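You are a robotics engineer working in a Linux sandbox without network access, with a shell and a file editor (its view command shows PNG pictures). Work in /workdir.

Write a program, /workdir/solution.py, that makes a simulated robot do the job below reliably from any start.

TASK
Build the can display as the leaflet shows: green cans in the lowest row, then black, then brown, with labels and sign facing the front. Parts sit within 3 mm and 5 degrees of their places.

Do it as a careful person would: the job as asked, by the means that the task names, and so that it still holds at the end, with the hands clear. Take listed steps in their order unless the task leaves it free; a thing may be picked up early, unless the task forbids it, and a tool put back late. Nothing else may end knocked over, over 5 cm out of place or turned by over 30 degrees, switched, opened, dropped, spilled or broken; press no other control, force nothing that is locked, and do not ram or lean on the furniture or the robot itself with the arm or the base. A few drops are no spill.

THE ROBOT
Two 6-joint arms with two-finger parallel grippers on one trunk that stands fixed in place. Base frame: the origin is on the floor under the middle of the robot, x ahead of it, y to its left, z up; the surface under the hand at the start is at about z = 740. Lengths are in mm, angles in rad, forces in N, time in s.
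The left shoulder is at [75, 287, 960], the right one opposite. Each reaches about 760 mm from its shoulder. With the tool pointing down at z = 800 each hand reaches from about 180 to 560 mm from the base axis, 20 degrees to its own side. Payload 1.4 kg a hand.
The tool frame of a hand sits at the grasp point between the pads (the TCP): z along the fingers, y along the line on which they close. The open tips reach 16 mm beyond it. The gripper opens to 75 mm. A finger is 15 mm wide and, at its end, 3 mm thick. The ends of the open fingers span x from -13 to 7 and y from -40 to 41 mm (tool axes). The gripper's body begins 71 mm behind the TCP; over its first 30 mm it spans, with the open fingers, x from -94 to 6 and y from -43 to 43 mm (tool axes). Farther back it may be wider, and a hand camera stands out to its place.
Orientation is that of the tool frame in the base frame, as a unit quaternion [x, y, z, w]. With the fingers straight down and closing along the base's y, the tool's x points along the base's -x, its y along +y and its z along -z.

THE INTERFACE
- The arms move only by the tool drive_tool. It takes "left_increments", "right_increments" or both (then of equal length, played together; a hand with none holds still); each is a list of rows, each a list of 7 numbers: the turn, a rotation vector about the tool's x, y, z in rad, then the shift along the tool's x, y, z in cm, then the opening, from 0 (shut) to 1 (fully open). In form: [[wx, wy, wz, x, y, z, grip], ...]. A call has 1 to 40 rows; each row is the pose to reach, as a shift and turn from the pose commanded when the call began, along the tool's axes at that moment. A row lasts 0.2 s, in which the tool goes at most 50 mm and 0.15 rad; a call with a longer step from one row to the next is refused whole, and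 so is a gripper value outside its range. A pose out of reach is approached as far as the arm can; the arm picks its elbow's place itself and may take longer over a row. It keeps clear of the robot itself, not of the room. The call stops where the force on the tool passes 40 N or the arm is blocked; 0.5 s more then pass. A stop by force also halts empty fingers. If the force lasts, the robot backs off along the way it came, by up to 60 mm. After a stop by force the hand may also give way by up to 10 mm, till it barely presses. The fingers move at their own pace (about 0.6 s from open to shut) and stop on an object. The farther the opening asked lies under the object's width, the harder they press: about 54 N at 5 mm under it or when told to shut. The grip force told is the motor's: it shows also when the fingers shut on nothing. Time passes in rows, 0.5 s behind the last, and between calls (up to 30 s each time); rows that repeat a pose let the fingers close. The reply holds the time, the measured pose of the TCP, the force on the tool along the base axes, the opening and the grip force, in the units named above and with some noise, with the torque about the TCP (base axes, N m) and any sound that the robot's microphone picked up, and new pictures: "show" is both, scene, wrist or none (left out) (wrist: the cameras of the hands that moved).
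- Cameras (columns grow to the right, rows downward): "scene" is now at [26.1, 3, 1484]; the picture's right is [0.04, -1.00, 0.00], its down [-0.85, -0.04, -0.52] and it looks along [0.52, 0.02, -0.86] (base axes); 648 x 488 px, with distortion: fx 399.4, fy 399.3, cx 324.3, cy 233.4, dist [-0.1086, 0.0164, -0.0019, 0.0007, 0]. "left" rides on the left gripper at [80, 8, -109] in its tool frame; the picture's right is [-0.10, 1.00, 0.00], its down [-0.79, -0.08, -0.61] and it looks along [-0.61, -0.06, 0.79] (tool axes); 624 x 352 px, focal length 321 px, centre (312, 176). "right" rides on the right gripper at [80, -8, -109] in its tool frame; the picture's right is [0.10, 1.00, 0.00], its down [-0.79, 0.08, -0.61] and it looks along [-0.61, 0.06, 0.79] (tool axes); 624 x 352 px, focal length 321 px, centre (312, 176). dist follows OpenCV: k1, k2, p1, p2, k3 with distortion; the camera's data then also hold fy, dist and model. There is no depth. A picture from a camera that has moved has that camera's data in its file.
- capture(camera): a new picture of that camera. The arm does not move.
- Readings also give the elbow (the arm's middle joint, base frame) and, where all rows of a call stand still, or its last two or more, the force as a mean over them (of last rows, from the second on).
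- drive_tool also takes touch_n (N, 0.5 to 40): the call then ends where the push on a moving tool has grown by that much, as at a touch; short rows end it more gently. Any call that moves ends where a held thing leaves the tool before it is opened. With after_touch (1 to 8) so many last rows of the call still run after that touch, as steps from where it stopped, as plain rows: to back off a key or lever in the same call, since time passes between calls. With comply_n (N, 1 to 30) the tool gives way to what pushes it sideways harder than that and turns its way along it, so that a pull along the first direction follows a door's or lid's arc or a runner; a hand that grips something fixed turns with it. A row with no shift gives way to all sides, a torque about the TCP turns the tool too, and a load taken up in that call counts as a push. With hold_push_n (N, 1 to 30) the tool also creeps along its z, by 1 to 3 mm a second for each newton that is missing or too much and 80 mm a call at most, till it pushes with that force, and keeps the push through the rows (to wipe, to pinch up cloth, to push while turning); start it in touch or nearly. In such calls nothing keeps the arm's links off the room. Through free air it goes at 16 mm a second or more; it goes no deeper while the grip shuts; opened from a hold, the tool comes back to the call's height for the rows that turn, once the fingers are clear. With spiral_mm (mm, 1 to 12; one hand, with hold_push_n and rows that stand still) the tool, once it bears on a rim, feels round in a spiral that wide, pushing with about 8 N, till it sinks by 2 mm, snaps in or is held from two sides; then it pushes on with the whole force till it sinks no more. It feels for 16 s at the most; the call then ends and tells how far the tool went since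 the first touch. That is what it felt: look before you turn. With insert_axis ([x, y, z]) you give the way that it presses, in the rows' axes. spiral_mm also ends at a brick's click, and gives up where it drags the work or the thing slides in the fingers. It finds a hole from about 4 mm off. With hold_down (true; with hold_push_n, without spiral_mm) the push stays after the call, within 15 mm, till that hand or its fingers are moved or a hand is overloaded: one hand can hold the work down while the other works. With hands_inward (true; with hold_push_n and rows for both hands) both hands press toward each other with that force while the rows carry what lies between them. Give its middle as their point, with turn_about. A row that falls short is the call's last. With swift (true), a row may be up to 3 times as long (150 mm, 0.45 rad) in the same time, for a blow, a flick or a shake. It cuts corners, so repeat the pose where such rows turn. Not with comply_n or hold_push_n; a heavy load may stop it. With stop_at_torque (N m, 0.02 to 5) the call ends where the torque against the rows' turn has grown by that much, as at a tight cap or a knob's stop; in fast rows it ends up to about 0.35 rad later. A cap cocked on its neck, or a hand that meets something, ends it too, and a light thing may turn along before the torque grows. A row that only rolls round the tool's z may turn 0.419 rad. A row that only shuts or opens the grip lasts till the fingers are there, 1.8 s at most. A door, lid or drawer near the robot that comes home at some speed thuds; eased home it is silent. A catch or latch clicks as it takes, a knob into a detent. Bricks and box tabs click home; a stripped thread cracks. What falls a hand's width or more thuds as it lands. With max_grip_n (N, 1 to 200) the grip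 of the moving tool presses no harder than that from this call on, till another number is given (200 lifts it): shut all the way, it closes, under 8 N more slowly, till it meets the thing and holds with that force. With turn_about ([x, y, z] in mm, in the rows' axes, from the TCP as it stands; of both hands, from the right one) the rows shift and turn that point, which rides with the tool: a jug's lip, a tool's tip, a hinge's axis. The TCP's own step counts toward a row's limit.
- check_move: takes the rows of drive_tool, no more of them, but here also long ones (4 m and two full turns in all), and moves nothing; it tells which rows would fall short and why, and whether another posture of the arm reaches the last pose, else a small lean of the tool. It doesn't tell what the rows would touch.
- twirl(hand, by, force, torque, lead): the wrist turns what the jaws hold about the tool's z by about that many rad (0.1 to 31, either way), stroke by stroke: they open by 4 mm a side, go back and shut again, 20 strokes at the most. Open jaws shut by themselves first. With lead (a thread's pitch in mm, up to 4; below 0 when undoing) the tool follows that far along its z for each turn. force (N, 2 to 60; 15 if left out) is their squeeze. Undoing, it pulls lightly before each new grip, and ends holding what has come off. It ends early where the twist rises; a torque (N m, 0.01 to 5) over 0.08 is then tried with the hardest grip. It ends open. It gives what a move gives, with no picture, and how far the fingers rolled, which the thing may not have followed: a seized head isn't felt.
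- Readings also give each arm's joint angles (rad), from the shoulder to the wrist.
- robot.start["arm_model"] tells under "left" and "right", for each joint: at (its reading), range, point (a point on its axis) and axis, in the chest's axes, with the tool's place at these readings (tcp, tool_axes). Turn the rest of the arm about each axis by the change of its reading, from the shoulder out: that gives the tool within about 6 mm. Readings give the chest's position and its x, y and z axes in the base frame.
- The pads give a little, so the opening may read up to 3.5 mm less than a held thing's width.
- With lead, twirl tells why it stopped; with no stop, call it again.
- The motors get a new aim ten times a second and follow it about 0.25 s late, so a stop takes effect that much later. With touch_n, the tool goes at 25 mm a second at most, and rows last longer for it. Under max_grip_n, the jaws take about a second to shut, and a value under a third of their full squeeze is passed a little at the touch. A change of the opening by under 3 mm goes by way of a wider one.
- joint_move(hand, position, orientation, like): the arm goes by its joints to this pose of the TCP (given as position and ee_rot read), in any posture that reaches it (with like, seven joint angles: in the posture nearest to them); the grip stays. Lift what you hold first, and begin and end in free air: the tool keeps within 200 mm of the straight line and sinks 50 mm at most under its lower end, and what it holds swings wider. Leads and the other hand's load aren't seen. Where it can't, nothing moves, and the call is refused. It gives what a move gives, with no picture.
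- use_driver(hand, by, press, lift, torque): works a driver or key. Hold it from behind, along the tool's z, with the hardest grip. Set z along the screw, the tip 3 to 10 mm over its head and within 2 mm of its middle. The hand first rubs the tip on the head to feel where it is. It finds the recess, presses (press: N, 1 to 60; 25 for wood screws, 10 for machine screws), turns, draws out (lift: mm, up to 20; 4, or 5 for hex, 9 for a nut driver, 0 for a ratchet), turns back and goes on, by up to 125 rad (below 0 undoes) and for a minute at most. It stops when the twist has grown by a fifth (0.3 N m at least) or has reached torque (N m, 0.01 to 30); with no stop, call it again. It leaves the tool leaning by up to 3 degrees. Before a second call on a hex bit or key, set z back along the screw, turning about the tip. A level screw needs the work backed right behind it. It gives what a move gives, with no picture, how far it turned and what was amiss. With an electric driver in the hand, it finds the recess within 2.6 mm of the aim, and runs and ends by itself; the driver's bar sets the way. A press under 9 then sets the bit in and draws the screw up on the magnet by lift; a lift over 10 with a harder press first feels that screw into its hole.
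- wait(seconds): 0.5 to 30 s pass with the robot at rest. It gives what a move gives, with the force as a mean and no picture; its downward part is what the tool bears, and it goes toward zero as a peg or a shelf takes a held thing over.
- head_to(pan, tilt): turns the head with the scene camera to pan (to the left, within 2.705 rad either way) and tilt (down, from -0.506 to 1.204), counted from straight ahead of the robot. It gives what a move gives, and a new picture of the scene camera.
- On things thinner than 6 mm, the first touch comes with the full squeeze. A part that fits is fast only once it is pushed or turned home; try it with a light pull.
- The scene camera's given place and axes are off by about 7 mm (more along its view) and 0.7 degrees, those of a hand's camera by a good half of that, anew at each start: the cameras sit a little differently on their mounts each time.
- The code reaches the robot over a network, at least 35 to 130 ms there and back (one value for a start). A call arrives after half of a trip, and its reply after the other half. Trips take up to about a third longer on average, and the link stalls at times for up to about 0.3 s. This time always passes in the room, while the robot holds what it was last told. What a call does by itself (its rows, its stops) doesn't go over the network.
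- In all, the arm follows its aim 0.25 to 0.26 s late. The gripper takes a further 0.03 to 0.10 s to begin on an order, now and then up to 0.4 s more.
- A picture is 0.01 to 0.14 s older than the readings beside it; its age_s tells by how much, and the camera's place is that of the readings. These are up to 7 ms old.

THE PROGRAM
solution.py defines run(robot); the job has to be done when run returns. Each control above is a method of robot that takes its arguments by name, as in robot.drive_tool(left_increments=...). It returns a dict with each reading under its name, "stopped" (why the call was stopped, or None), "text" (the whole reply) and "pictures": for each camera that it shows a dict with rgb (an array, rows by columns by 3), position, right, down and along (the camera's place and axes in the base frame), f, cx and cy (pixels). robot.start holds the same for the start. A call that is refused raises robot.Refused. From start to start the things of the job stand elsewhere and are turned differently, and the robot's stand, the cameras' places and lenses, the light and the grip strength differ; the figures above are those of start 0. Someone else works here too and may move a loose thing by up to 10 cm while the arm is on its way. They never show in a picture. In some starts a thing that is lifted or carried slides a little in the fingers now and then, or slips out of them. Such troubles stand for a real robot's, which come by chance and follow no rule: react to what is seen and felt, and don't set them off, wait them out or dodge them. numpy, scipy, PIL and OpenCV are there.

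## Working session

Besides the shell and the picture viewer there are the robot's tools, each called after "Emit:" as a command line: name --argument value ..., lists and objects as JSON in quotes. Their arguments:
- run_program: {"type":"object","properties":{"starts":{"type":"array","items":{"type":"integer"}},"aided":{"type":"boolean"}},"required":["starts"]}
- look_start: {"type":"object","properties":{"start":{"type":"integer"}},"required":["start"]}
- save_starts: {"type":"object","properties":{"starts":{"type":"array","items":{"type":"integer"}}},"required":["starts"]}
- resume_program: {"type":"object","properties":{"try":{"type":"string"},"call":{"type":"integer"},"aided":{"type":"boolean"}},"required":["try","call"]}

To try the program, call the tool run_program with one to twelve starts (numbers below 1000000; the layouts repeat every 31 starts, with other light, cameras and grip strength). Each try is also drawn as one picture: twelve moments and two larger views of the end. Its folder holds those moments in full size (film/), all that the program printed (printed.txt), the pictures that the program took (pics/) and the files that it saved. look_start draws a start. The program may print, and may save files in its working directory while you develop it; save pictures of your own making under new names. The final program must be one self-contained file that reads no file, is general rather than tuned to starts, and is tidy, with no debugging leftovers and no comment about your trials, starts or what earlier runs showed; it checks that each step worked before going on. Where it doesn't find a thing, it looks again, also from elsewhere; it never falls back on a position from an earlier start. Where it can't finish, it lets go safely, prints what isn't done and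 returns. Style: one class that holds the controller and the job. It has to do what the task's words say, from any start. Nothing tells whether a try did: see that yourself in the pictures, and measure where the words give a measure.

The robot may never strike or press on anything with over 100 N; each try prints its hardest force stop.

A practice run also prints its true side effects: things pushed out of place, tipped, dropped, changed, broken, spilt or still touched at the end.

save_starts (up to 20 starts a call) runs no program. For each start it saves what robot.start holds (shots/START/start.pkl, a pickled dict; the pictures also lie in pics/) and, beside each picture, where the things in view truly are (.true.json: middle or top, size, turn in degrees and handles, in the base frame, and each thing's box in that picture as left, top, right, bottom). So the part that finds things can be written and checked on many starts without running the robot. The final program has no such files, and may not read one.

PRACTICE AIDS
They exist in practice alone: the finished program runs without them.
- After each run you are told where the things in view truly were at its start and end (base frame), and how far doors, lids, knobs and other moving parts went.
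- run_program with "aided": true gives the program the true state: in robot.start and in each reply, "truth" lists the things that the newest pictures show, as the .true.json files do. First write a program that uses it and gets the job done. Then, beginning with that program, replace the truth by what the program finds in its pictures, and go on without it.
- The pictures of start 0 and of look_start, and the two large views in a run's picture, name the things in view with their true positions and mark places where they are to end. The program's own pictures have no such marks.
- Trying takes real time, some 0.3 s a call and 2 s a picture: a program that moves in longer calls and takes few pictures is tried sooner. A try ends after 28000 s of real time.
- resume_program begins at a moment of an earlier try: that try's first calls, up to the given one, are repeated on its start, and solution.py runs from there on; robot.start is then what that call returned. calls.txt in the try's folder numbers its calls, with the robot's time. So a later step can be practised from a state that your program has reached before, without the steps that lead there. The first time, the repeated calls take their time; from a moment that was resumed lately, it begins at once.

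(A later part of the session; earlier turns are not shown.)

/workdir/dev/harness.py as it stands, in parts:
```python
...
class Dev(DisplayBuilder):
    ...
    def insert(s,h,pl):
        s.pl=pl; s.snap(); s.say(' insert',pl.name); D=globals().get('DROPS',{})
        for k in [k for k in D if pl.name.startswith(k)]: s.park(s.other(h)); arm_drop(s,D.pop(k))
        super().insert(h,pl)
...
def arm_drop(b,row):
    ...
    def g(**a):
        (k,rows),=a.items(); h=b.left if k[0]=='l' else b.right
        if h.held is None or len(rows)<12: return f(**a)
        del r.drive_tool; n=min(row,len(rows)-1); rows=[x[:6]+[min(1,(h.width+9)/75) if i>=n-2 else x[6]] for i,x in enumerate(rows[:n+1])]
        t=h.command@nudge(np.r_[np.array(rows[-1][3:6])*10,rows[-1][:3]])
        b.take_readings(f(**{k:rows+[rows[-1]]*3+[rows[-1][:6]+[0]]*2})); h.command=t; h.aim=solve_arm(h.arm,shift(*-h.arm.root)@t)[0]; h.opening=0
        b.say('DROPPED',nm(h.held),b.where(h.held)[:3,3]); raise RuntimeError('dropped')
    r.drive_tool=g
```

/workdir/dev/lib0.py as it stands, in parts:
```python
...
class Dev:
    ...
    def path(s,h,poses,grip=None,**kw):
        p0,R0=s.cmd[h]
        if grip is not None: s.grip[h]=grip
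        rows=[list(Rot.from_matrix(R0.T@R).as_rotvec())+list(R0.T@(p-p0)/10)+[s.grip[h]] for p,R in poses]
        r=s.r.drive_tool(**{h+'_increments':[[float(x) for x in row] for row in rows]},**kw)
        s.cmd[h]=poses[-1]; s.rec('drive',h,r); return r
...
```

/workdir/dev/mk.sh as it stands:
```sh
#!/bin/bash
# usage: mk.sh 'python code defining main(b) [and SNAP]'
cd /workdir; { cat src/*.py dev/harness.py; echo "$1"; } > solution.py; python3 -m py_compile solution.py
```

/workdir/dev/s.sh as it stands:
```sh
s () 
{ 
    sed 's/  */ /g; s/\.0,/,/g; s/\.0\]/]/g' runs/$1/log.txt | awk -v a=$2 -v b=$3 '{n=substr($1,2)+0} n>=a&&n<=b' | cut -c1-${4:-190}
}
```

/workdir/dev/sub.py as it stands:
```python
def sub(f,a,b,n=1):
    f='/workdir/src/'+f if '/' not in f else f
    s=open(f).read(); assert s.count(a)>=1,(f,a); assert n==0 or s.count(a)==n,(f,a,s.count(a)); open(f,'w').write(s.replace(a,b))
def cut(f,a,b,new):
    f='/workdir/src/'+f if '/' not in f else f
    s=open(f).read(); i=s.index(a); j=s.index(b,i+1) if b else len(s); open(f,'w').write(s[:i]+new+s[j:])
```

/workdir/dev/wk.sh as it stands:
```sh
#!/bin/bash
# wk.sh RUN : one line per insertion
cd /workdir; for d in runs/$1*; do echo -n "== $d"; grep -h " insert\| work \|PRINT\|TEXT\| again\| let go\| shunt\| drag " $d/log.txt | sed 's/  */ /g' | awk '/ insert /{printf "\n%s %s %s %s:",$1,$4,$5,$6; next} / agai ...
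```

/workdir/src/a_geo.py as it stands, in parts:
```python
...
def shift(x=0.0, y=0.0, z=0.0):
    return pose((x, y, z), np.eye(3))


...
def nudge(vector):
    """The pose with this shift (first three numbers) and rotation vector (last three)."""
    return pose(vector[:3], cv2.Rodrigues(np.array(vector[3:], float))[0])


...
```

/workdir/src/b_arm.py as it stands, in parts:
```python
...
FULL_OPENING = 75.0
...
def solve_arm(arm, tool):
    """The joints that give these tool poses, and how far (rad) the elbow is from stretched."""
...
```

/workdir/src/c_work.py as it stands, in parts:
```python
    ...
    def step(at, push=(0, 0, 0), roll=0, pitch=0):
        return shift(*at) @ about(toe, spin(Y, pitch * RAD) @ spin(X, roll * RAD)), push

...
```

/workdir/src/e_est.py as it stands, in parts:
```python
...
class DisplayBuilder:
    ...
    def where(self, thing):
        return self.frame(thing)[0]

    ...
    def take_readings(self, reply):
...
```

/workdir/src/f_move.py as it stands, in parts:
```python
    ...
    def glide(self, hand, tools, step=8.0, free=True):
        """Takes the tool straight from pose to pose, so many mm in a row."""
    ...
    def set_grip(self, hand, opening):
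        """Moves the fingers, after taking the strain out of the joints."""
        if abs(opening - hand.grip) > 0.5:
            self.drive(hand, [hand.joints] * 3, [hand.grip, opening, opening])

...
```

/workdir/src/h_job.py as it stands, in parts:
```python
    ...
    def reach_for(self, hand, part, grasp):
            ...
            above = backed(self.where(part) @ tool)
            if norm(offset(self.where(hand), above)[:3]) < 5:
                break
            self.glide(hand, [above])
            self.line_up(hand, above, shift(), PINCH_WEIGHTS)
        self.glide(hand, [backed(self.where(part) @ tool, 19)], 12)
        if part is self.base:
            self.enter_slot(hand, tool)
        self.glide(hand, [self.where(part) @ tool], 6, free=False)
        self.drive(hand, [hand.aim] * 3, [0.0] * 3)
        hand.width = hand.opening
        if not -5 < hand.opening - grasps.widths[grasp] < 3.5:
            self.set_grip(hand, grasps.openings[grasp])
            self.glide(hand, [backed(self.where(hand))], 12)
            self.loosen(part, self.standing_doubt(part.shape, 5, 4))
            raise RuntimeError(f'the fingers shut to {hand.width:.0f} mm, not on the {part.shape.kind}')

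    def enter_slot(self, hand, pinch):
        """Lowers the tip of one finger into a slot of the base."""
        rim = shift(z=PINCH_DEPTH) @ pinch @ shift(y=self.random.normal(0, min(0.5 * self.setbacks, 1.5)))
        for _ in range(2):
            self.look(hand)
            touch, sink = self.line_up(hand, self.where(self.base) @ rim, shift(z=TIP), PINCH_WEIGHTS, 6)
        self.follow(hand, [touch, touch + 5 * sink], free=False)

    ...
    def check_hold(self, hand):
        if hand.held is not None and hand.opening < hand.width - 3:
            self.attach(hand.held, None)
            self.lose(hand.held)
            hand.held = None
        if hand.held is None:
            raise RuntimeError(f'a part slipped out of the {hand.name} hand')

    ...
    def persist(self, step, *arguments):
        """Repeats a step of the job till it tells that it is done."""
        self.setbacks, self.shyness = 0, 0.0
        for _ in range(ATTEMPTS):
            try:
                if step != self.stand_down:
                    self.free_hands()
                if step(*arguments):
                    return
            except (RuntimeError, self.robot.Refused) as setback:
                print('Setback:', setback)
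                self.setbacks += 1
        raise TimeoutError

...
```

Emit:
run_program --starts '[18,12,7,25]' --aided true

```text
start 18: the program ran to its end; ended at 1307 s after 394 calls; force stops 2, the hardest at 53 N; side effects: cd side1 is still touched; picture: runs/036_start18/film.png
truly, at the start (base frame, mm): display base middle [320.0, 77.0, 752.0], turned 179.0 degrees; stepped side middle [317.0, -86.0, 835.0], turned 3.0 degrees; stepped side middle [319.0, -131.0, 835.0], turned 3.0 degrees; three-well shelf middle [247.0, 347.0, 746.0], turned -69.0 degrees; slim sweet corn tuna can middle [244.0, -247.0, 768.0], turned -119.0 degrees; slim sweet corn tuna can middle [338.0, -337.0, 768.0], turned -65.0 degrees; slim sweet corn tuna can middle [626.0, -241.0, 768.0], turned -20.0 degrees; three-well shelf middle [401.0, 356.0, 746.0], turned -83.0 degrees; slim hot pepper tuna can middle [224.0, -364.0, 768.0], turned -39.0 degrees; slim hot pepper tuna can middle [502.0, -157.0, 768.0], turned -10.0 degrees; slim hot pepper tuna can middle [537.0, -284.0, 768.0], turned -118.0 degrees; two-well shelf middle [543.0, 333.0, 746.0], turned 103.0 degrees; slim sweet pepper tuna can middle [343.0, -249.0, 768.0], turned -33.0 degrees; slim sweet pepper tuna can middle [425.0, -271.0, 768.0], turned -102.0 degrees; header sign middle [321.0, -176.0, 778.0], turned -177.0 degrees; panel rest middle [319.0, -131.0, 750.0], turned -87.0 degrees
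truly, at the end (base frame, mm): display base middle [361.0, 69.0, 752.0], turned -89.0 degrees; stepped side middle [359.0, 184.0, 838.0], turned 1.0 degrees; stepped side middle [225.0, -345.0, 1072.0], turned -18.0 degrees; three-well shelf middle [261.0, 436.0, 746.0], turned -100.0 degrees; slim sweet corn tuna can middle [241.0, -261.0, 768.0], turned -119.0 degrees; slim sweet corn tuna can middle [338.0, -337.0, 768.0], turned -65.0 degrees; slim sweet corn tuna can middle [626.0, -241.0, 768.0], turned -20.0 degrees; three-well shelf middle [615.0, 496.0, 746.0], turned -13.0 degrees; slim hot pepper tuna can middle [224.0, -364.0, 768.0], turned -39.0 degrees; slim hot pepper tuna can middle [502.0, -157.0, 768.0], turned -10.0 degrees; slim hot pepper tuna can middle [537.0, -284.0, 768.0], turned -118.0 degrees; two-well shelf middle [506.0, 376.0, 746.0], turned 142.0 degrees; slim sweet pepper tuna can middle [339.0, -275.0, 768.0], turned -29.0 degrees; slim sweet pepper tuna can middle [425.0, -271.0, 768.0], turned -102.0 degrees; header sign middle [290.0, -190.0, 762.0], turned 171.0 degrees; tuna fillet tin middle [240.0, -480.0, 753.0], turned -87.0 degrees
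[36] Setback: the left arm fell short
[218] Setback: dropped
[218] Setback: a part slipped out of the right hand
[233] Setback: a side is not to be found
[247] Setback: a side is not to be found
[262] Setback: a side is not to be found
[276] Setback: a side is not to be found
[290] Setback: a side is not to be found
[304] Setback: a side is not to be found
[318] Setback: a side is not to be found
[332] Setback: a side is not to be found
[341] Setback: the right arm stopped: stopped in row 7 (right hand): the force on the tool passed its limit at 40 N (the readings are from after the stop); the commanded pose is now the measured one
[350] Setback: the right arm stopped: stopped in row 7 (right hand): the force on the tool passed its limit at 53 N (the readings are from after the stop); the commanded pose is now the measured one
[364] Setback: a side is not to be found
[378] Setback: a side is not to be found
[393] Setback: a side is not to be found
[394] Not done: right side, lowest shelf, middle shelf, top shelf, sign, brown can 1 of the top row, brown can 2 of the top row, black can 1 of the middle row, black can 2 of the middle row, black can 3 of the middle row, green can 1 of the lowest row, green can 2 of the lowest row, green can 3 of the lowest row
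wall 2407 cpu 630 {'head_to': 2, 'drive_tool': 1522, 'capture': 208, 'joint_move': 1} calls 394 t 1307.5 placed 1

start 12: the program ran to its end; ended at 1290 s after 386 calls; force stops 0; side effects: cd side1 is still touched; picture: runs/036_start12/film.png
truly, at the start (base frame, mm): display base middle [375.0, 46.0, 752.0], turned 92.0 degrees; stepped side middle [355.0, -146.0, 835.0], turned 0.0 degrees; stepped side middle [356.0, -191.0, 835.0], turned 0.0 degrees; three-well shelf middle [279.0, 362.0, 746.0], turned -87.0 degrees; slim sweet corn tuna can middle [255.0, -305.0, 768.0], turned -125.0 degrees; slim sweet corn tuna can middle [338.0, -434.0, 768.0], turned -95.0 degrees; slim sweet corn tuna can middle [621.0, -280.0, 768.0], turned -53.0 degrees; three-well shelf middle [370.0, 334.0, 746.0], turned -89.0 degrees; slim hot pepper tuna can middle [227.0, -414.0, 768.0], turned -51.0 degrees; slim hot pepper tuna can middle [421.0, -305.0, 768.0], turned -45.0 degrees; slim hot pepper tuna can middle [571.0, -411.0, 768.0], turned -157.0 degrees; two-well shelf middle [574.0, 419.0, 746.0], turned -160.0 degrees; slim sweet pepper tuna can middle [338.0, -305.0, 768.0], turned -45.0 degrees; slim sweet pepper tuna can middle [455.0, -381.0, 768.0], turned -102.0 degrees; header sign middle [356.0, -236.0, 778.0], turned -180.0 degrees; panel rest middle [356.0, -191.0, 750.0], turned -90.0 degrees
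truly, at the end (base frame, mm): display base middle [369.0, 4.0, 752.0], turned -90.0 degrees; stepped side middle [368.0, 119.0, 838.0], turned 0.0 degrees; stepped side middle [218.0, -356.0, 1089.0], turned -17.0 degrees; three-well shelf middle [279.0, 362.0, 746.0], turned -87.0 degrees; slim sweet corn tuna can middle [255.0, -306.0, 768.0], turned -125.0 degrees; slim sweet corn tuna can middle [338.0, -434.0, 768.0], turned -95.0 degrees; slim sweet corn tuna can middle [621.0, -280.0, 768.0], turned -53.0 degrees; three-well shelf middle [377.0, 378.0, 746.0], turned -93.0 degrees; slim hot pepper tuna can middle [227.0, -414.0, 768.0], turned -51.0 degrees; slim hot pepper tuna can middle [421.0, -305.0, 768.0], turned -45.0 degrees; slim hot pepper tuna can middle [571.0, -411.0, 768.0], turned -157.0 degrees; two-well shelf middle [574.0, 419.0, 746.0], turned -160.0 degrees; slim sweet pepper tuna can middle [338.0, -305.0, 768.0], turned -45.0 degrees; slim sweet pepper tuna can middle [455.0, -381.0, 768.0], turned -102.0 degrees; header sign middle [337.0, -242.0, 778.0], turned 179.0 degrees; tuna fillet tin middle [240.0, -530.0, 753.0], turned -87.0 degrees
[201] Setback: dropped
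[201] Setback: a part slipped out of the right hand
[216] Setback: a side is not to be found
[230] Setback: a side is not to be found
[244] Setback: a side is not to be found
[258] Setback: a side is not to be found
[272] Setback: a side is not to be found
[286] Setback: a side is not to be found
[300] Setback: a side is not to be found
[314] Setback: a side is not to be found
[329] Setback: a side is not to be found
[343] Setback: a side is not to be found
[357] Setback: a side is not to be found
[371] Setback: a side is not to be found
[385] Setback: a side is not to be found
[386] Not done: right side, lowest shelf, middle shelf, top shelf, sign, brown can 1 of the top row, brown can 2 of the top row, black can 1 of the middle row, black can 2 of the middle row, black can 3 of the middle row, green can 1 of the lowest row, green can 2 of the lowest row, green can 3 of the lowest row
wall 2417 cpu 678 {'head_to': 2, 'drive_tool': 1495, 'capture': 196} calls 386 t 1289.8 placed 1

start 7: the program ran to its end; ended at 1162 s after 314 calls; force stops 0; side effects: cd side1 is still touched; picture: runs/036_start7/film.png
truly, at the start (base frame, mm): display base middle [344.0, 6.0, 752.0], turned -89.0 degrees; stepped side middle [362.0, -184.0, 835.0], turned 4.0 degrees; stepped side middle [365.0, -229.0, 835.0], turned 4.0 degrees; three-well shelf middle [234.0, 312.0, 746.0], turned -89.0 degrees; slim sweet corn tuna can middle [235.0, -366.0, 768.0], turned -88.0 degrees; slim sweet corn tuna can middle [334.0, -461.0, 768.0], turned -61.0 degrees; slim sweet corn tuna can middle [558.0, -311.0, 768.0], turned -47.0 degrees; three-well shelf middle [353.0, 324.0, 746.0], turned -90.0 degrees; slim hot pepper tuna can middle [214.0, -474.0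, 768.0], turned 5.0 degrees; slim hot pepper tuna can middle [438.0, -349.0, 768.0], turned -49.0 degrees; slim hot pepper tuna can middle [571.0, -417.0, 768.0], turned -125.0 degrees; two-well shelf middle [464.0, 308.0, 746.0], turned -92.0 degrees; slim sweet pepper tuna can middle [331.0, -366.0, 768.0], turned -40.0 degrees; slim sweet pepper tuna can middle [430.0, -451.0, 768.0], turned -113.0 degrees; header sign middle [368.0, -274.0, 778.0], turned -176.0 degrees; panel rest middle [365.0, -229.0, 750.0], turned -86.0 degrees
truly, at the end (base frame, mm): display base middle [377.0, 1.0, 752.0], turned -90.0 degrees; stepped side middle [378.0, 116.0, 838.0], turned 0.0 degrees; stepped side middle [225.0, -353.0, 1102.0], turned -17.0 degrees; three-well shelf middle [234.0, 312.0, 746.0], turned -89.0 degrees; slim sweet corn tuna can middle [235.0, -366.0, 768.0], turned -88.0 degrees; slim sweet corn tuna can middle [334.0, -461.0, 768.0], turned -61.0 degrees; slim sweet corn tuna can middle [558.0, -311.0, 768.0], turned -47.0 degrees; three-well shelf middle [353.0, 324.0, 746.0], turned -90.0 degrees; slim hot pepper tuna can middle [214.0, -474.0, 768.0], turned 5.0 degrees; slim hot pepper tuna can middle [438.0, -349.0, 768.0], turned -49.0 degrees; slim hot pepper tuna can middle [571.0, -417.0, 768.0], turned -125.0 degrees; two-well shelf middle [464.0, 308.0, 746.0], turned -92.0 degrees; slim sweet pepper tuna can middle [331.0, -366.0, 768.0], turned -40.0 degrees; slim sweet pepper tuna can middle [430.0, -451.0, 768.0], turned -113.0 degrees; header sign middle [369.0, -280.0, 778.0], turned -175.0 degrees; panel rest middle [366.0, -233.0, 750.0], turned -85.0 degrees
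[129] Setback: dropped
[129] Setback: a part slipped out of the right hand
[144] Setback: a side is not to be found
[158] Setback: a side is not to be found
[172] Setback: a side is not to be found
[186] Setback: a side is not to be found
[200] Setback: a side is not to be found
[214] Setback: a side is not to be found
[228] Setback: a side is not to be found
[242] Setback: a side is not to be found
[257] Setback: a side is not to be found
[271] Setback: a side is not to be found
[285] Setback: a side is not to be found
[299] Setback: a side is not to be found
[313] Setback: a side is not to be found
[314] Not done: right side, lowest shelf, middle shelf, top shelf, sign, brown can 1 of the top row, brown can 2 of the top row, black can 1 of the middle row, black can 2 of the middle row, black can 3 of the middle row, green can 1 of the lowest row, green can 2 of the lowest row, green can 3 of the lowest row
wall 2202 cpu 644 {'head_to': 2, 'drive_tool': 1352, 'capture': 160} calls 314 t 1161.9 placed 1

start 25: the program ran to its end; ended at 618 s after 318 calls; force stops 0; side effects: none; picture: runs/036_start25/film.png
truly, at the start (base frame, mm): display base middle [427.0, 6.0, 752.0], turned -5.0 degrees; stepped side middle [490.0, -192.0, 835.0], turned 2.0 degrees; stepped side middle [492.0, -237.0, 835.0], turned 2.0 degrees; three-well shelf middle [343.0, 295.0, 746.0], turned -75.0 degrees; slim sweet corn tuna can middle [349.0, -353.0, 768.0], turned -122.0 degrees; slim sweet corn tuna can middle [438.0, -437.0, 768.0], turned -65.0 degrees; slim sweet corn tuna can middle [725.0, -273.0, 768.0], turned -10.0 degrees; three-well shelf middle [465.0, 306.0, 746.0], turned -86.0 degrees; slim hot pepper tuna can middle [352.0,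 -434.0, 768.0], turned -79.0 degrees; slim hot pepper tuna can middle [523.0, -353.0, 768.0], turned -43.0 degrees; slim hot pepper tuna can middle [628.0, -474.0, 768.0], turned -95.0 degrees; two-well shelf middle [559.0, 294.0, 746.0], turned -89.0 degrees; slim sweet pepper tuna can middle [439.0, -354.0, 768.0], turned -74.0 degrees; slim sweet pepper tuna can middle [608.0, -355.0, 768.0], turned -118.0 degrees; header sign middle [494.0, -282.0, 778.0], turned -178.0 degrees; tuna fillet tin middle [340.0, -580.0, 753.0], turned -87.0 degrees
truly, at the end (base frame, mm): display base middle [385.0, -1.0, 752.0], turned -92.0 degrees; stepped side middle [389.0, 109.0, 839.0], turned -2.0 degrees; stepped side middle [403.0, -32.0, 769.0], turned 169.0 degrees; three-well shelf middle [328.0, 333.0, 746.0], turned -75.0 degrees; slim sweet corn tuna can middle [349.0, -353.0, 768.0], turned -122.0 degrees; slim sweet corn tuna can middle [438.0, -437.0, 768.0], turned -65.0 degrees; slim sweet corn tuna can middle [725.0, -273.0, 768.0], turned -10.0 degrees; three-well shelf middle [465.0, 322.0, 746.0], turned -81.0 degrees; slim hot pepper tuna can middle [352.0, -434.0, 768.0], turned -79.0 degrees; slim hot pepper tuna can middle [523.0, -353.0, 768.0], turned -43.0 degrees; slim hot pepper tuna can middle [628.0, -474.0, 768.0], turned -95.0 degrees; two-well shelf middle [559.0, 294.0, 746.0], turned -89.0 degrees; slim sweet pepper tuna can middle [439.0, -354.0, 768.0], turned -74.0 degrees; slim sweet pepper tuna can middle [608.0, -355.0, 768.0], turned -118.0 degrees; header sign middle [494.0, -285.0, 778.0], turned -178.0 degrees; tuna fillet tin middle [340.0, -580.0, 753.0], turned -87.0 degrees
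[29] Setback: a long row was not as it had been
[36] Setback: the left arm stopped: stopped in row 8 (left hand): the held thing left the tool; the commanded pose is now the measured one
[36] Setback: a part slipped out of the left hand
[64] Setback: the left arm stopped: stopped in row 7 (left hand): the held thing left the tool; the commanded pose is now the measured one
[64] Setback: a part slipped out of the left hand
[115] Setback: the fingers shut to 0 mm, not on the base
[187] Setback: dropped
[187] Setback: a part slipped out of the right hand
[198] Setback: no side is within reach
[228] Setback: the fingers shut to 0 mm, not on the side
[238] Setback: the fingers shut to 0 mm, not on the side
[246] Setback: the fingers shut to 0 mm, not on the side
[254] Setback: the fingers shut to 0 mm, not on the side
[262] Setback: the fingers shut to 0 mm, not on the side
[273] Setback: the fingers shut to 0 mm, not on the side
[285] Setback: the fingers shut to 0 mm, not on the side
[293] Setback: the fingers shut to 0 mm, not on the side
[301] Setback: the fingers shut to 0 mm, not on the side
[309] Setback: the fingers shut to 0 mm, not on the side
[317] Setback: the fingers shut to 0 mm, not on the side
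[318] Not done: right side, lowest shelf, middle shelf, top shelf, sign, brown can 1 of the top row, brown can 2 of the top row, black can 1 of the middle row, black can 2 of the middle row, black can 3 of the middle row, green can 1 of the lowest row, green can 2 of the lowest row, green can 3 of the lowest row
wall 877 cpu 114 {'head_to': 2, 'drive_tool': 610, 'capture': 139} calls 318 t 617.7 placed 1
```

```bash
cd /workdir; . dev/s.sh; s 036_start25 100 125 170; echo ...; s 036_start25 183 262 190
```

```text
[103 205s] dragged base0 est [376.2 2.9 740. ] yaw -84.3 tilt 0.0 TRUE [372, 6, 752] -84.0 0 z[740, 765]
[104 205s] reach right base0 est [375.9 2.7 740. ] yaw -84.2 tilt 0.0 TRUE [372, 6, 752] -84.0 0 z[740, 765] grasp 32 [-127.5 40. 29.2] tilt 30
[109 215s] lined 1 [ 0.7 0. -0.3] [-0.4 -0.7 0.5] [372, 6, 752] -84.0 0 z[740, 765]
[110 215s] lined 0 [ 0.8 0.1 -0.2] [-0.4 -0.8 0.5] [372, 6, 752] -84.0 0 z[740, 765]
[115 225s] PRINT Setback: the fingers shut to 0 mm, not on the base
[116 225s] reach left base0 est [375.4 2.4 740. ] yaw -84.3 tilt 0.0 TRUE [372, 6, 752] -84.0 0 z[740, 765] grasp 31 [-127.5 40. 29.4] tilt 20
[124 244s] lined 2 [-0.5 0.4 -0.6] [-0.6 -0.8 -0.3] [372, 6, 752] -84.0 0 z[740, 765]
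[125 244s] lined 0 [-0.3 0.1 0.1] [-0.6 -0.8 -0.2] [372, 6, 752] -84.0 0 z[740, 765]
...
[184 351s] shut 8.6 off [-1.1 -0.7 -1.3] [ 0. -0.4 0.2]
[186 354s] insert right side
[187 358s] DROPPED side5 [ 400.4 -113. 804. ]
[187 358s] PRINT Setback: dropped
[187 358s] PRINT Setback: a part slipped out of the right hand
[187 358s] locate side5 [ 400.4 -113. 804. ]
[195 384s] hint [ 431.3 -189.4 768.4] -> 0.80 [ 436.1 -191.5 764.3] tilt 66
[197 392s] located side5 est [ 402.3 -144.2 746.1] yaw -0.5 tilt 65.7 TRUE [398, -220, 781] 0.0 66 z[740, 823] top 10000.00
[198 392s] look scene 11 seen; can11*0.23/0.04/8
[198 392s] PRINT Setback: no side is within reach
[199 392s] look scene 11 seen; can11*0.17/0.01/2
[199 392s] locate can11 [ 628.8 -481.8 739.9]
[201 399s] located can11 est [ 628.8 -481.9 739.9] yaw -95.2 tilt 0.0 TRUE [628, -474, 768] -95.0 0 z[740, 796] top 10005.94
[201 399s] shunt side5 [ 391.3 -118.6] 169 tilt 90
[201 399s] reach right side5 est [ 402.3 -144.4 746.2] yaw -0.4 tilt 65.7 TRUE [398, -220, 781] 0.0 66 z[740, 823] grasp 96 [ 93. 15.2 115. ] tilt 80
[207 413s] shut 23.1 off [-1.2 -0.3 1. ] [-0. -0. -0.2]
[217 437s] let go side5 est [ 391.6 -120.1 771.2] yaw 168.6 tilt 90.3 TRUE [403, -32, 769] 169.0 90 z[765, 774]
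[218 437s] look right 3 seen; long1*0.17/0.03/1
[219 437s] reach left side5 est [ 390.1 -120.5 769.7] yaw 169.3 tilt 90.2 TRUE [403, -32, 769] 169.0 90 z[765, 774] grasp 113 [ 93. 15.4 140. ] tilt 70
[228 461s] PRINT Setback: the fingers shut to 0 mm, not on the side
[229 461s] look scene 12 seen; side4*0.23/1.00/0
[229 461s] reach left side5 est [ 388.9 -120.5 771.9] yaw 168.9 tilt 90.1 TRUE [403, -32, 769] 169.0 90 z[765, 774] grasp 113 [ 93. 15.4 140. ] tilt 70
[238 477s] PRINT Setback: the fingers shut to 0 mm, not on the side
[239 477s] reach left side5 est [ 389.1 -120.5 771.7] yaw 169.0 tilt 90.0 TRUE [403, -32, 769] 169.0 90 z[765, 774] grasp 113 [ 93. 15.4 140. ] tilt 70
[246 492s] PRINT Setback: the fingers shut to 0 mm, not on the side
[247 492s] look scene 12 seen; side4*0.27/1.00/0
[247 492s] reach left side5 est [ 388.8 -120.7 772.1] yaw 168.9 tilt 90.0 TRUE [403, -32, 769] 169.0 90 z[765, 774] grasp 113 [ 93. 15.4 140. ] tilt 70
[254 505s] PRINT Setback: the fingers shut to 0 mm, not on the side
[255 505s] reach left side5 est [ 388.8 -120.7 772.2] yaw 169.0 tilt 90.0 TRUE [403, -32, 769] 169.0 90 z[765, 774] grasp 113 [ 93. 15.4 140. ] tilt 70
[262 519s] PRINT Setback: the fingers shut to 0 mm, not on the side
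```

```bash
cd /workdir; cat dev/mo.py; ls runs/036_start25/ | grep "^v0[12]" | tr '\n' ' ' | cut -c1-900; sed -n '/^22[0-9]/p' runs/036_start25/calls.txt | cut -c1-200
```

```text
import sys,glob,cv2,numpy as np
# mo.py run cols scale n1 n2 ... (a-b ranges)
d='/workdir/runs/'+sys.argv[1]; cols=int(sys.argv[2]); k=float(sys.argv[3]); F={int(f[-8:-4]):f for f in glob.glob(d+'/v*.jpg')}; sel=[]
for a in sys.argv[4:]:
    lo,hi=(a.split('-')*2)[:2] if '-' not in a else a.split('-'); sel+=[F[n] for n in sorted(F) if int(lo)<=n<=int(hi)]
ims=[]
for f in sel:
    im=cv2.imread(f)
    if im.shape[0]>600: n=im[:32,:90].copy(); im=im[130:658,60:996].copy(); im[:32,:90]=n
    ims.append(cv2.resize(im,None,fx=k,fy=k,interpolation=cv2.INTER_AREA))
while len(ims)%cols: ims.append(ims[0]*0)
cv2.imwrite('/workdir/dev/a.png',np.vstack([np.hstack(ims[i:i+cols]) for i in range(0,len(ims),cols)]))
v0100.jpg v0103.jpg v0104.jpg v0106.jpg v0108.jpg v0110.jpg v0116.jpg v0120.jpg v0122.jpg v0125.jpg v0130.jpg v0132.jpg v0135.jpg v0136.jpg v0137.jpg v0141.jpg v0144.jpg v0149.jpg v0152.jpg v0153.jpg v0156.jpg v0157.jpg v0164.jpg v0165.jpg v0167.jpg v0168.jpg v0171.jpg v0172.jpg v0173.jpg v0177.jpg v0181.jpg v0186.jpg v0189.jpg v0191.jpg v0193.jpg v0195.jpg v0197.jpg v0198.jpg v0199.jpg v0201.jpg v0204.jpg v0211.jpg v0214.jpg v0218.jpg v0219.jpg v0223.jpg v0229.jpg v0231.jpg v0233.jpg v0239.jpg v0241.jpg v0247.jpg v0249.jpg v0255.jpg v0257.jpg v0263.jpg v0265.jpg v0268.jpg v0274.jpg v0276.jpg v0280.jpg v0286.jpg v0288.jpg v0294.jpg v0296.jpg 
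220 444.2 s drive_tool
221 445.6 s drive_tool
222 450.2 s drive_tool
223 450.4 s capture
224 452.9 s drive_tool
225 455.1 s drive_tool
226 456.7 s drive_tool
227 458.2 s drive_tool
228 460.6 s drive_tool
229 460.7 s capture
```

```bash
cd /workdir; python3 dev/mo.py 036_start25 2 0.8 223 233 108 110
```

```text
(no output)
```

View /workdir/dev/a.png

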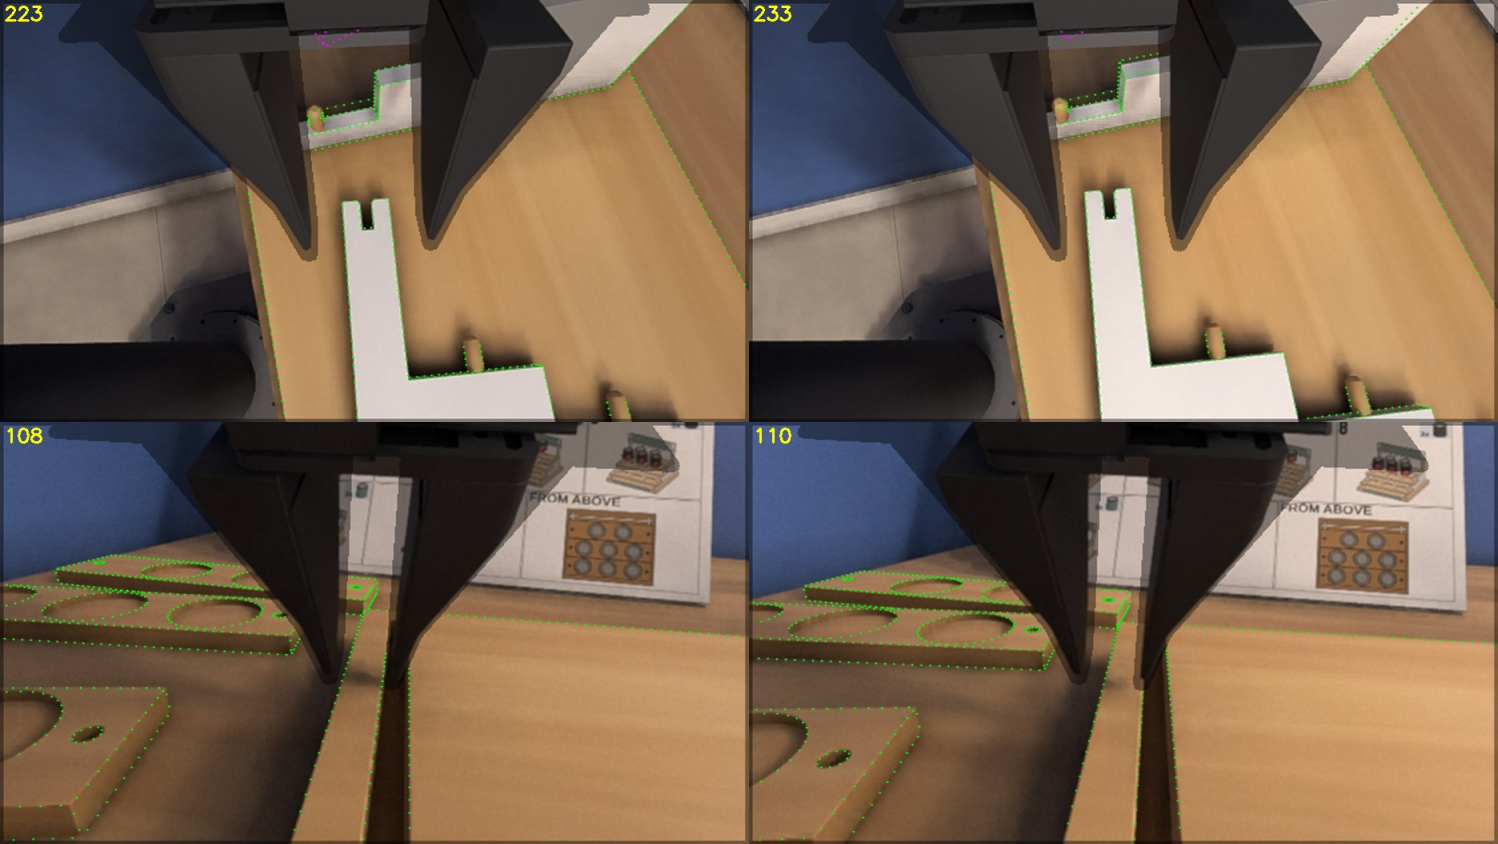

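```bash
cd /workdir; cat > /tmp/e8.py <<'EOF'
import sys; sys.path.insert(0,'/workdir/dev')
from sub import *
sub('h_job.py','shift(y=self.random.normal(0, min(0.5 * self.setbacks, 1.5)))','shift(y=self.random.uniform(-1, 1) * min(0.5 * self.setbacks, 1.8))')
sub('h_job.py','''                if step(*arguments):
                    return
''','''                if step(*arguments):
                    return
                self.setbacks = 0
''')
sub('h_job.py','''        self.glide(hand, [self.where(part) @ tool], 6, free=False)
''','''        deeper = 6 if part.shape.pale and grasps.widths[grasp] > 15 else min(self.setbacks, 3)
        self.glide(hand, [shift(z=-deeper) @ self.where(part) @ tool], 6, free=False)
''')
sub('h_job.py','''            hand.held = None
        if hand.held is None:''','''            hand.held = None
            self.set_grip(hand, min(hand.width + 10, FULL_OPENING))
        if hand.held is None:''')
sub('/workdir/dev/harness.py',"""[min(1,(h.width+9)/75) if i>=n-2 else x[6]] for i,x in enumerate(rows[:n+1])]
        t=h.command@nudge(np.r_[np.array(rows[-1][3:6])*10,rows[-1][:3]])
        b.take_readings(f(**{k:rows+[rows[-1]]*3+[rows[-1][:6]+[0]]*2}))""","""[min(1,(h.width+9)/75) if i>=n-2 else x[6]] for i,x in enumerate(rows[:n+1])]
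        rows+=[rows[-1]]*3
        if h.held.shape.pale: up=h.command[2,:3]*2; rows+=[rows[-1][:3]+(np.array(rows[-1][3:6])+up*j).tolist()+rows[-1][6:] for j in (1,2,2)]
        t=h.command@nudge(np.r_[np.array(rows[-1][3:6])*10,rows[-1][:3]])
        b.take_readings(f(**{k:rows+[rows[-1][:6]+[0]]*2}))""")
sub('/workdir/dev/harness.py',"h.aim=solve_arm(h.arm,shift(*-h.arm.root)@t)[0]; h.opening=0","h.aim=solve_arm(h.arm,shift(*-h.arm.root)@t)[0]")
EOF
python3 /tmp/e8.py; . dev/s.sh; s 036_start18 28 60 150; bash dev/wk.sh 036 150 | head -60 | tr '\n' ' ' | cut -c1-1500
dev/mk.sh "ATTEMPTS=8; LIMIT=45; DROPS={'right side':9,'middle shelf':9,'brown can 2':10,'black can 2':9,'green can 1':11}
def main(b): b.build()"
```

```text
[30 81s] surveyed 15 room 200 550 base0:0.28 sign6:0.31 can7:0.26 can8:0.33 can9:0.26 can10:0.73 can11:0.64 can12:0.35 can13:0.90 can14:0.43 black gre
[30 81s] STEP set_base
[31 81s] shunt long1 [280.1 419.2] 73 tilt 0
[31 81s] reach left long1 est [256.1 338. 740. ] yaw 109.8 tilt 0.0 TRUE [247, 347, 746] -69.0 0 z[740, 752] grasp 3 [ 0. 0. 18.7] tilt 10
[35 101s] TEXT left hand out of reach, approached as far as the arm can: row 3 (row 3: the arm would meet the robot's body; short by 7.0 mm and 0.017 
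[36 101s] PRINT Setback: the left arm fell short
[37 101s] shunt long1 [268.2 423.9] 79 tilt 0
[37 101s] reach left long1 est [256. 338. 740.] yaw 109.8 tilt 0.0 TRUE [247, 347, 746] -69.0 0 z[740, 752] grasp 4 [ 0. 0. 18.9] tilt 20
[45 119s] shut 59.9 off [ 0.7 -2. -1.1] [ 0.1 -0. -0.3]
[52 132s] let go long1 est [270.9 427.1 740.4] yaw 79.7 tilt 0.7 TRUE [261, 436, 746] -100.0 0 z[740, 752]
[53 132s] shunt long2 [625.3 483.4] 167 tilt 0
[53 132s] reach left long2 est [410. 345.2 739.9] yaw 96.0 tilt 0.0 TRUE [401, 356, 746] -83.0 0 z[740, 752] grasp 14 [ 0. 0. 17.9] tilt 40
[58 147s] shut 59.6 off [-0.3 0.9 -1.1] [0.1 0. 0.2]
== runs/036_start12 [31 shunt long2 [54 drag [92 drag [115 drag [138 drag [158 left side : T2/751 [190 right side : !Setback: dropped !Setback: a part slipped out of the right hand !Setback: a side is not to be found !Setback: a side is not to be f == runs/036_start18 [31 shunt long1 !left hand out of reach, approached as far as the arm can: ro !Setback: the left arm fell short [37 shunt long1 [53 shunt long2 [66 shunt shor3 [91 drag [119 drag [157 drag [180 left side : T2/751 [207 right side : !Setback: dropped !Setback: a part slipped out of the right hand !Setback: a side is not to be found !Setback: a side is not to be f == runs/036_start25 [27 shunt long1 !Setback: a long row was not as it had been [30 shunt long1 !stopped in row 8 (left hand): the held thing left the tool;  !Setback: the left arm stopped: stopped in row 8 (left hand): !Setback:  [39 shunt long1 [53 shunt long2 !stopped in row 7 (left hand): the held thing left the tool;  !Setback: the left arm stopped: stopped in row 7 (left hand): !Setback:  [84 drag !Setback: the fingers shut to 0 mm, not on the base [128 drag [149 left side : T2/751 [186 right side : !Setback: dropped !Setback: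 a part slipped out of the right hand !Setback: no side is within reach [201 shunt side5 !Setback: the fingers shut to 0 mm, not on the side !Setback: the fingers shut to 0 mm, not on the side !Setback: the fingers shut to == runs/036_start7 [49 drag [68 drag [86 left side : T2/751 [116 right side : !Setback: dropped !Setback: 
```

Emit:
run_program --starts '[7,1,9,4]' --aided true

```text
start 7: the program ran to its end; ended at 1066 s after 493 calls; force stops 0; side effects: none; picture: runs/037_start7/film.png
truly, at the start (base frame, mm): display base middle [344.0, 6.0, 752.0], turned -89.0 degrees; stepped side middle [362.0, -184.0, 835.0], turned 4.0 degrees; stepped side middle [365.0, -229.0, 835.0], turned 4.0 degrees; three-well shelf middle [234.0, 312.0, 746.0], turned -89.0 degrees; slim sweet corn tuna can middle [235.0, -366.0, 768.0], turned -88.0 degrees; slim sweet corn tuna can middle [334.0, -461.0, 768.0], turned -61.0 degrees; slim sweet corn tuna can middle [558.0, -311.0, 768.0], turned -47.0 degrees; three-well shelf middle [353.0, 324.0, 746.0], turned -90.0 degrees; slim hot pepper tuna can middle [214.0, -474.0, 768.0], turned 5.0 degrees; slim hot pepper tuna can middle [438.0, -349.0, 768.0], turned -49.0 degrees; slim hot pepper tuna can middle [571.0, -417.0, 768.0], turned -125.0 degrees; two-well shelf middle [464.0, 308.0, 746.0], turned -92.0 degrees; slim sweet pepper tuna can middle [331.0, -366.0, 768.0], turned -40.0 degrees; slim sweet pepper tuna can middle [430.0, -451.0, 768.0], turned -113.0 degrees; header sign middle [368.0, -274.0, 778.0], turned -176.0 degrees; panel rest middle [365.0, -229.0, 750.0], turned -86.0 degrees
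truly, at the end (base frame, mm): display base middle [371.0, 3.0, 752.0], turned -91.0 degrees; stepped side middle [373.0, 118.0, 838.0], turned -1.0 degrees; stepped side middle [370.0, -112.0, 838.0], turned -1.0 degrees; three-well shelf middle [359.0, 3.0, 815.0], turned -91.0 degrees; slim sweet corn tuna can middle [235.0, -366.0, 768.0], turned -88.0 degrees; slim sweet corn tuna can middle [334.0, -461.0, 768.0], turned -61.0 degrees; slim sweet corn tuna can middle [558.0, -311.0, 768.0], turned -47.0 degrees; three-well shelf middle [296.0, 4.0, 785.0], turned 89.0 degrees; slim hot pepper tuna can middle [214.0, -474.0, 768.0], turned 5.0 degrees; slim hot pepper tuna can middle [438.0, -349.0, 768.0], turned -49.0 degrees; slim hot pepper tuna can middle [571.0, -417.0, 768.0], turned -125.0 degrees; two-well shelf middle [421.0, 2.0, 845.0], turned 89.0 degrees; slim sweet pepper tuna can middle [340.0, -345.0, 767.0], turned 3.0 degrees; slim sweet pepper tuna can middle [421.0, 42.0, 874.0], turned -92.0 degrees; header sign middle [464.0, 2.0, 932.0], turned -91.0 degrees; panel rest middle [365.0, -228.0, 750.0], turned -86.0 degrees
[127] Setback: dropped
[224] Setback: a long row was not as it had been
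[234] Setback: dropped
[235] Setback: a part slipped out of the left hand
[459] Setback: dropped
[460] Setback: a part slipped out of the right hand
[486] Setback: no can is within reach
[487] Setback: no can is within reach
[488] Setback: no can is within reach
[489] Setback: no can is within reach
[490] Setback: no can is within reach
[491] Setback: no can is within reach
[492] Setback: no can is within reach
[493] Not done: brown can 2 of the top row, black can 1 of the middle row, black can 2 of the middle row, black can 3 of the middle row, green can 1 of the lowest row, green can 2 of the lowest row, green can 3 of the lowest row
wall 1824 cpu 308 {'head_to': 2, 'drive_tool': 1076, 'capture': 372} calls 493 t 1065.6 placed 7

start 1: the program ran to its end; ended at 1059 s after 444 calls; force stops 0; side effects: none; picture: runs/037_start1/film.png
truly, at the start (base frame, mm): display base middle [380.0, -2.0, 752.0], turned -90.0 degrees; stepped side middle [523.0, -192.0, 835.0], turned 2.0 degrees; stepped side middle [525.0, -237.0, 835.0], turned 2.0 degrees; three-well shelf middle [326.0, 309.0, 746.0], turned -91.0 degrees; slim sweet corn tuna can middle [345.0, -257.0, 768.0], turned -143.0 degrees; slim sweet corn tuna can middle [388.0, -437.0, 768.0], turned -65.0 degrees; slim sweet corn tuna can middle [610.0, -350.0, 768.0], turned -18.0 degrees; three-well shelf middle [419.0, 303.0, 746.0], turned -94.0 degrees; slim hot pepper tuna can middle [283.0, -469.0, 768.0], turned -145.0 degrees; slim hot pepper tuna can middle [487.0, -353.0, 768.0], turned -47.0 degrees; slim hot pepper tuna can middle [556.0, -447.0, 768.0], turned -128.0 degrees; two-well shelf middle [552.0, 295.0, 746.0], turned -81.0 degrees; slim sweet pepper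 tuna can middle [398.0, -354.0, 768.0], turned -29.0 degrees; slim sweet pepper tuna can middle [471.0, -437.0, 768.0], turned -125.0 degrees; header sign middle [527.0, -282.0, 778.0], turned -178.0 degrees; tuna fillet tin middle [290.0, -580.0, 753.0], turned -87.0 degrees
truly, at the end (base frame, mm): display base middle [380.0, -2.0, 752.0], turned -90.0 degrees; stepped side middle [381.0, 113.0, 838.0], turned 0.0 degrees; stepped side middle [380.0, -117.0, 838.0], turned 0.0 degrees; three-well shelf middle [367.0, -2.0, 815.0], turned 90.0 degrees; slim sweet corn tuna can middle [344.0, -257.0, 768.0], turned -143.0 degrees; slim sweet corn tuna can middle [388.0, -437.0, 768.0], turned -65.0 degrees; slim sweet corn tuna can middle [610.0, -350.0, 768.0], turned -18.0 degrees; three-well shelf middle [305.0, -1.0, 785.0], turned 90.0 degrees; slim hot pepper tuna can middle [283.0, -469.0, 768.0], turned -145.0 degrees; slim hot pepper tuna can middle [483.0, -354.0, 768.0], turned -50.0 degrees; slim hot pepper tuna can middle [556.0, -447.0, 768.0], turned -128.0 degrees; two-well shelf middle [429.0, -2.0, 845.0], turned 90.0 degrees; slim sweet pepper tuna can middle [430.0, 38.0, 874.0], turned -91.0 degrees; slim sweet pepper tuna can middle [276.0, 194.0, 768.0], turned 50.0 degrees; header sign middle [473.0, -2.0, 932.0], turned -90.0 degrees; tuna fillet tin middle [290.0, -580.0, 753.0], turned -87.0 degrees
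[77] Setback: dropped
[78] Setback: a part slipped out of the right hand
[102] Setback: a side was not where it had been
[115] Setback: the fingers shut to 0 mm, not on the side
[124] Setback: a side was not where it had been
[226] Setback: dropped
[227] Setback: a part slipped out of the left hand
[371] Setback: dropped
[372] Setback: a part slipped out of the right hand
[389] Setback: no can is within reach
[390] Setback: no can is within reach
[391] Setback: no can is within reach
[415] Setback: the left arm stopped: stopped in row 9 (left hand): the held thing left the tool; the commanded pose is now the measured one
[416] Setback: a part slipped out of the left hand
[444] Not done: brown can 2 of the top row, black can 1 of the middle row, black can 2 of the middle row, black can 3 of the middle row, green can 1 of the lowest row, green can 2 of the lowest row, green can 3 of the lowest row
wall 1697 cpu 319 {'head_to': 2, 'drive_tool': 1028, 'capture': 266} calls 444 t 1059.2 placed 7

start 9: the program ran to its end; ended at 1366 s after 578 calls; force stops 0; side effects: none; picture: runs/037_start9/film.png
truly, at the start (base frame, mm): display base middle [493.0, 87.0, 752.0], turned 2.0 degrees; stepped side middle [441.0, -83.0, 835.0], turned -1.0 degrees; stepped side middle [440.0, -128.0, 835.0], turned -1.0 degrees; three-well shelf middle [441.0, 396.0, 746.0], turned -119.0 degrees; slim sweet corn tuna can middle [310.0, -246.0, 768.0], turned -126.0 degrees; slim sweet corn tuna can middle [438.0, -337.0, 768.0], turned -65.0 degrees; slim sweet corn tuna can middle [604.0, -255.0, 768.0], turned -45.0 degrees; three-well shelf middle [302.0, 383.0, 746.0], turned 91.0 degrees; slim hot pepper tuna can middle [350.0, -346.0, 768.0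], turned -103.0 degrees; slim hot pepper tuna can middle [521.0, -255.0, 768.0], turned -45.0 degrees; slim hot pepper tuna can middle [715.0, -323.0, 768.0], turned -151.0 degrees; two-well shelf middle [683.0, 350.0, 746.0], turned -35.0 degrees; slim sweet pepper tuna can middle [405.0, -251.0, 768.0], turned -24.0 degrees; slim sweet pepper tuna can middle [583.0, -350.0, 768.0], turned -126.0 degrees; header sign middle [439.0, -173.0, 778.0], turned 179.0 degrees; tuna fillet tin middle [340.0, -480.0, 753.0], turned -87.0 degrees
truly, at the end (base frame, mm): display base middle [372.0, 74.0, 752.0], turned -91.0 degrees; stepped side middle [373.0, 189.0, 838.0], turned -1.0 degrees; stepped side middle [371.0, -41.0, 838.0], turned -1.0 degrees; three-well shelf middle [296.0, 74.0, 785.0], turned 89.0 degrees; slim sweet corn tuna can middle [310.0, -246.0, 768.0], turned -126.0 degrees; slim sweet corn tuna can middle [438.0, -337.0, 768.0], turned -65.0 degrees; slim sweet corn tuna can middle [604.0, -255.0, 768.0], turned -45.0 degrees; three-well shelf middle [358.0, 74.0, 815.0], turned 90.0 degrees; slim hot pepper tuna can middle [350.0, -346.0, 768.0], turned -103.0 degrees; slim hot pepper tuna can middle [521.0, -255.0, 768.0], turned -45.0 degrees; slim hot pepper tuna can middle [715.0, -323.0, 768.0], turned -151.0 degrees; two-well shelf middle [420.0, 74.0, 845.0], turned -91.0 degrees; slim sweet pepper tuna can middle [299.0, -95.0, 768.0], turned -168.0 degrees; slim sweet pepper tuna can middle [421.0, 113.0, 874.0], turned -92.0 degrees; header sign middle [465.0, 73.0, 932.0], turned -91.0 degrees; tuna fillet tin middle [340.0, -480.0, 753.0], turned -87.0 degrees
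[78] Setback: a base was not as it had been
[198] Setback: dropped
[199] Setback: a part slipped out of the right hand
[310] Setback: dropped
[311] Setback: a part slipped out of the left hand
[456] Setback: dropped
[457] Setback: a part slipped out of the right hand
[475] Setback: no can is within reach
[492] Setback: no can is within reach
[509] Setback: no can is within reach
[526] Setback: no can is within reach
[543] Setback: no can is within reach
[560] Setback: no can is within reach
[577] Setback: no can is within reach
[578] Not done: brown can 2 of the top row, black can 1 of the middle row, black can 2 of the middle row, black can 3 of the middle row, green can 1 of the lowest row, green can 2 of the lowest row, green can 3 of the lowest row
wall 2084 cpu 320 {'head_to': 2, 'drive_tool': 1335, 'capture': 344} calls 578 t 1366.1 placed 7

start 4: the program ran to its end; ended at 1214 s after 524 calls; force stops 0; side effects: none; picture: runs/037_start4/film.png
truly, at the start (base frame, mm): display base middle [496.0, 87.0, 752.0], turned -95.0 degrees; stepped side middle [495.0, -90.0, 835.0], turned 1.0 degrees; stepped side middle [496.0, -135.0, 835.0], turned 1.0 degrees; three-well shelf middle [369.0, 389.0, 746.0], turned -98.0 degrees; slim sweet corn tuna can middle [316.0, -223.0, 768.0], turned -122.0 degrees; slim sweet corn tuna can middle [425.0, -343.0, 768.0], turned -87.0 degrees; slim sweet corn tuna can middle [729.0, -232.0, 768.0], turned -57.0 degrees; three-well shelf middle [469.0, 406.0, 746.0], turned -88.0 degrees; slim hot pepper tuna can middle [348.0, -377.0, 768.0], turned 168.0 degrees; slim hot pepper tuna can middle [571.0, -257.0, 768.0], turned -77.0 degrees; slim hot pepper tuna can middle [655.0, -348.0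, 768.0], turned -118.0 degrees; two-well shelf middle [560.0, 391.0, 746.0], turned -90.0 degrees; slim sweet pepper tuna can middle [418.0, -259.0, 768.0], turned -50.0 degrees; slim sweet pepper tuna can middle [525.0, -355.0, 768.0], turned -147.0 degrees; header sign middle [497.0, -180.0, 778.0], turned -179.0 degrees; tuna fillet tin middle [340.0, -480.0, 753.0], turned -87.0 degrees
truly, at the end (base frame, mm): display base middle [374.0, 57.0, 752.0], turned -90.0 degrees; stepped side middle [373.0, 172.0, 838.0], turned 0.0 degrees; stepped side middle [375.0, -58.0, 838.0], turned 0.0 degrees; three-well shelf middle [299.0, 57.0, 785.0], turned 90.0 degrees; slim sweet corn tuna can middle [316.0, -223.0, 768.0], turned -122.0 degrees; slim sweet corn tuna can middle [425.0, -343.0, 768.0], turned -87.0 degrees; slim sweet corn tuna can middle [729.0, -232.0, 768.0], turned -57.0 degrees; three-well shelf middle [361.0, 58.0, 815.0], turned 90.0 degrees; slim hot pepper tuna can middle [348.0, -377.0, 768.0], turned 168.0 degrees; slim hot pepper tuna can middle [571.0, -257.0, 768.0], turned -77.0 degrees; slim hot pepper tuna can middle [655.0, -348.0, 768.0], turned -118.0 degrees; two-well shelf middle [423.0, 58.0, 845.0], turned 90.0 degrees; slim sweet pepper tuna can middle [357.0, -141.0, 767.0], turned -100.0 degrees; slim sweet pepper tuna can middle [423.0, 99.0, 874.0], turned -90.0 degrees; header sign middle [467.0, 58.0, 932.0], turned -90.0 degrees; tuna fillet tin middle [340.0, -480.0, 753.0], turned -87.0 degrees
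[122] Setback: dropped
[123] Setback: a part slipped out of the right hand
[135] Setback: a side was not where it had been
[143] Setback: the fingers shut to 0 mm, not on the side
[152] Setback: a side was not where it had been
[240] Setback: dropped
[241] Setback: a part slipped out of the left hand
[255] Setback: a long row was not where it had been
[402] Setback: dropped
[403] Setback: a part slipped out of the right hand
[421] Setback: no can is within reach
[438] Setback: no can is within reach
[455] Setback: no can is within reach
[472] Setback: no can is within reach
[489] Setback: no can is within reach
[506] Setback: no can is within reach
[523] Setback: no can is within reach
[524] Not done: brown can 2 of the top row, black can 1 of the middle row, black can 2 of the middle row, black can 3 of the middle row, green can 1 of the lowest row, green can 2 of the lowest row, green can 3 of the lowest row
wall 1805 cpu 280 {'head_to': 2, 'drive_tool': 1155, 'capture': 284} calls 524 t 1214.0 placed 7
```

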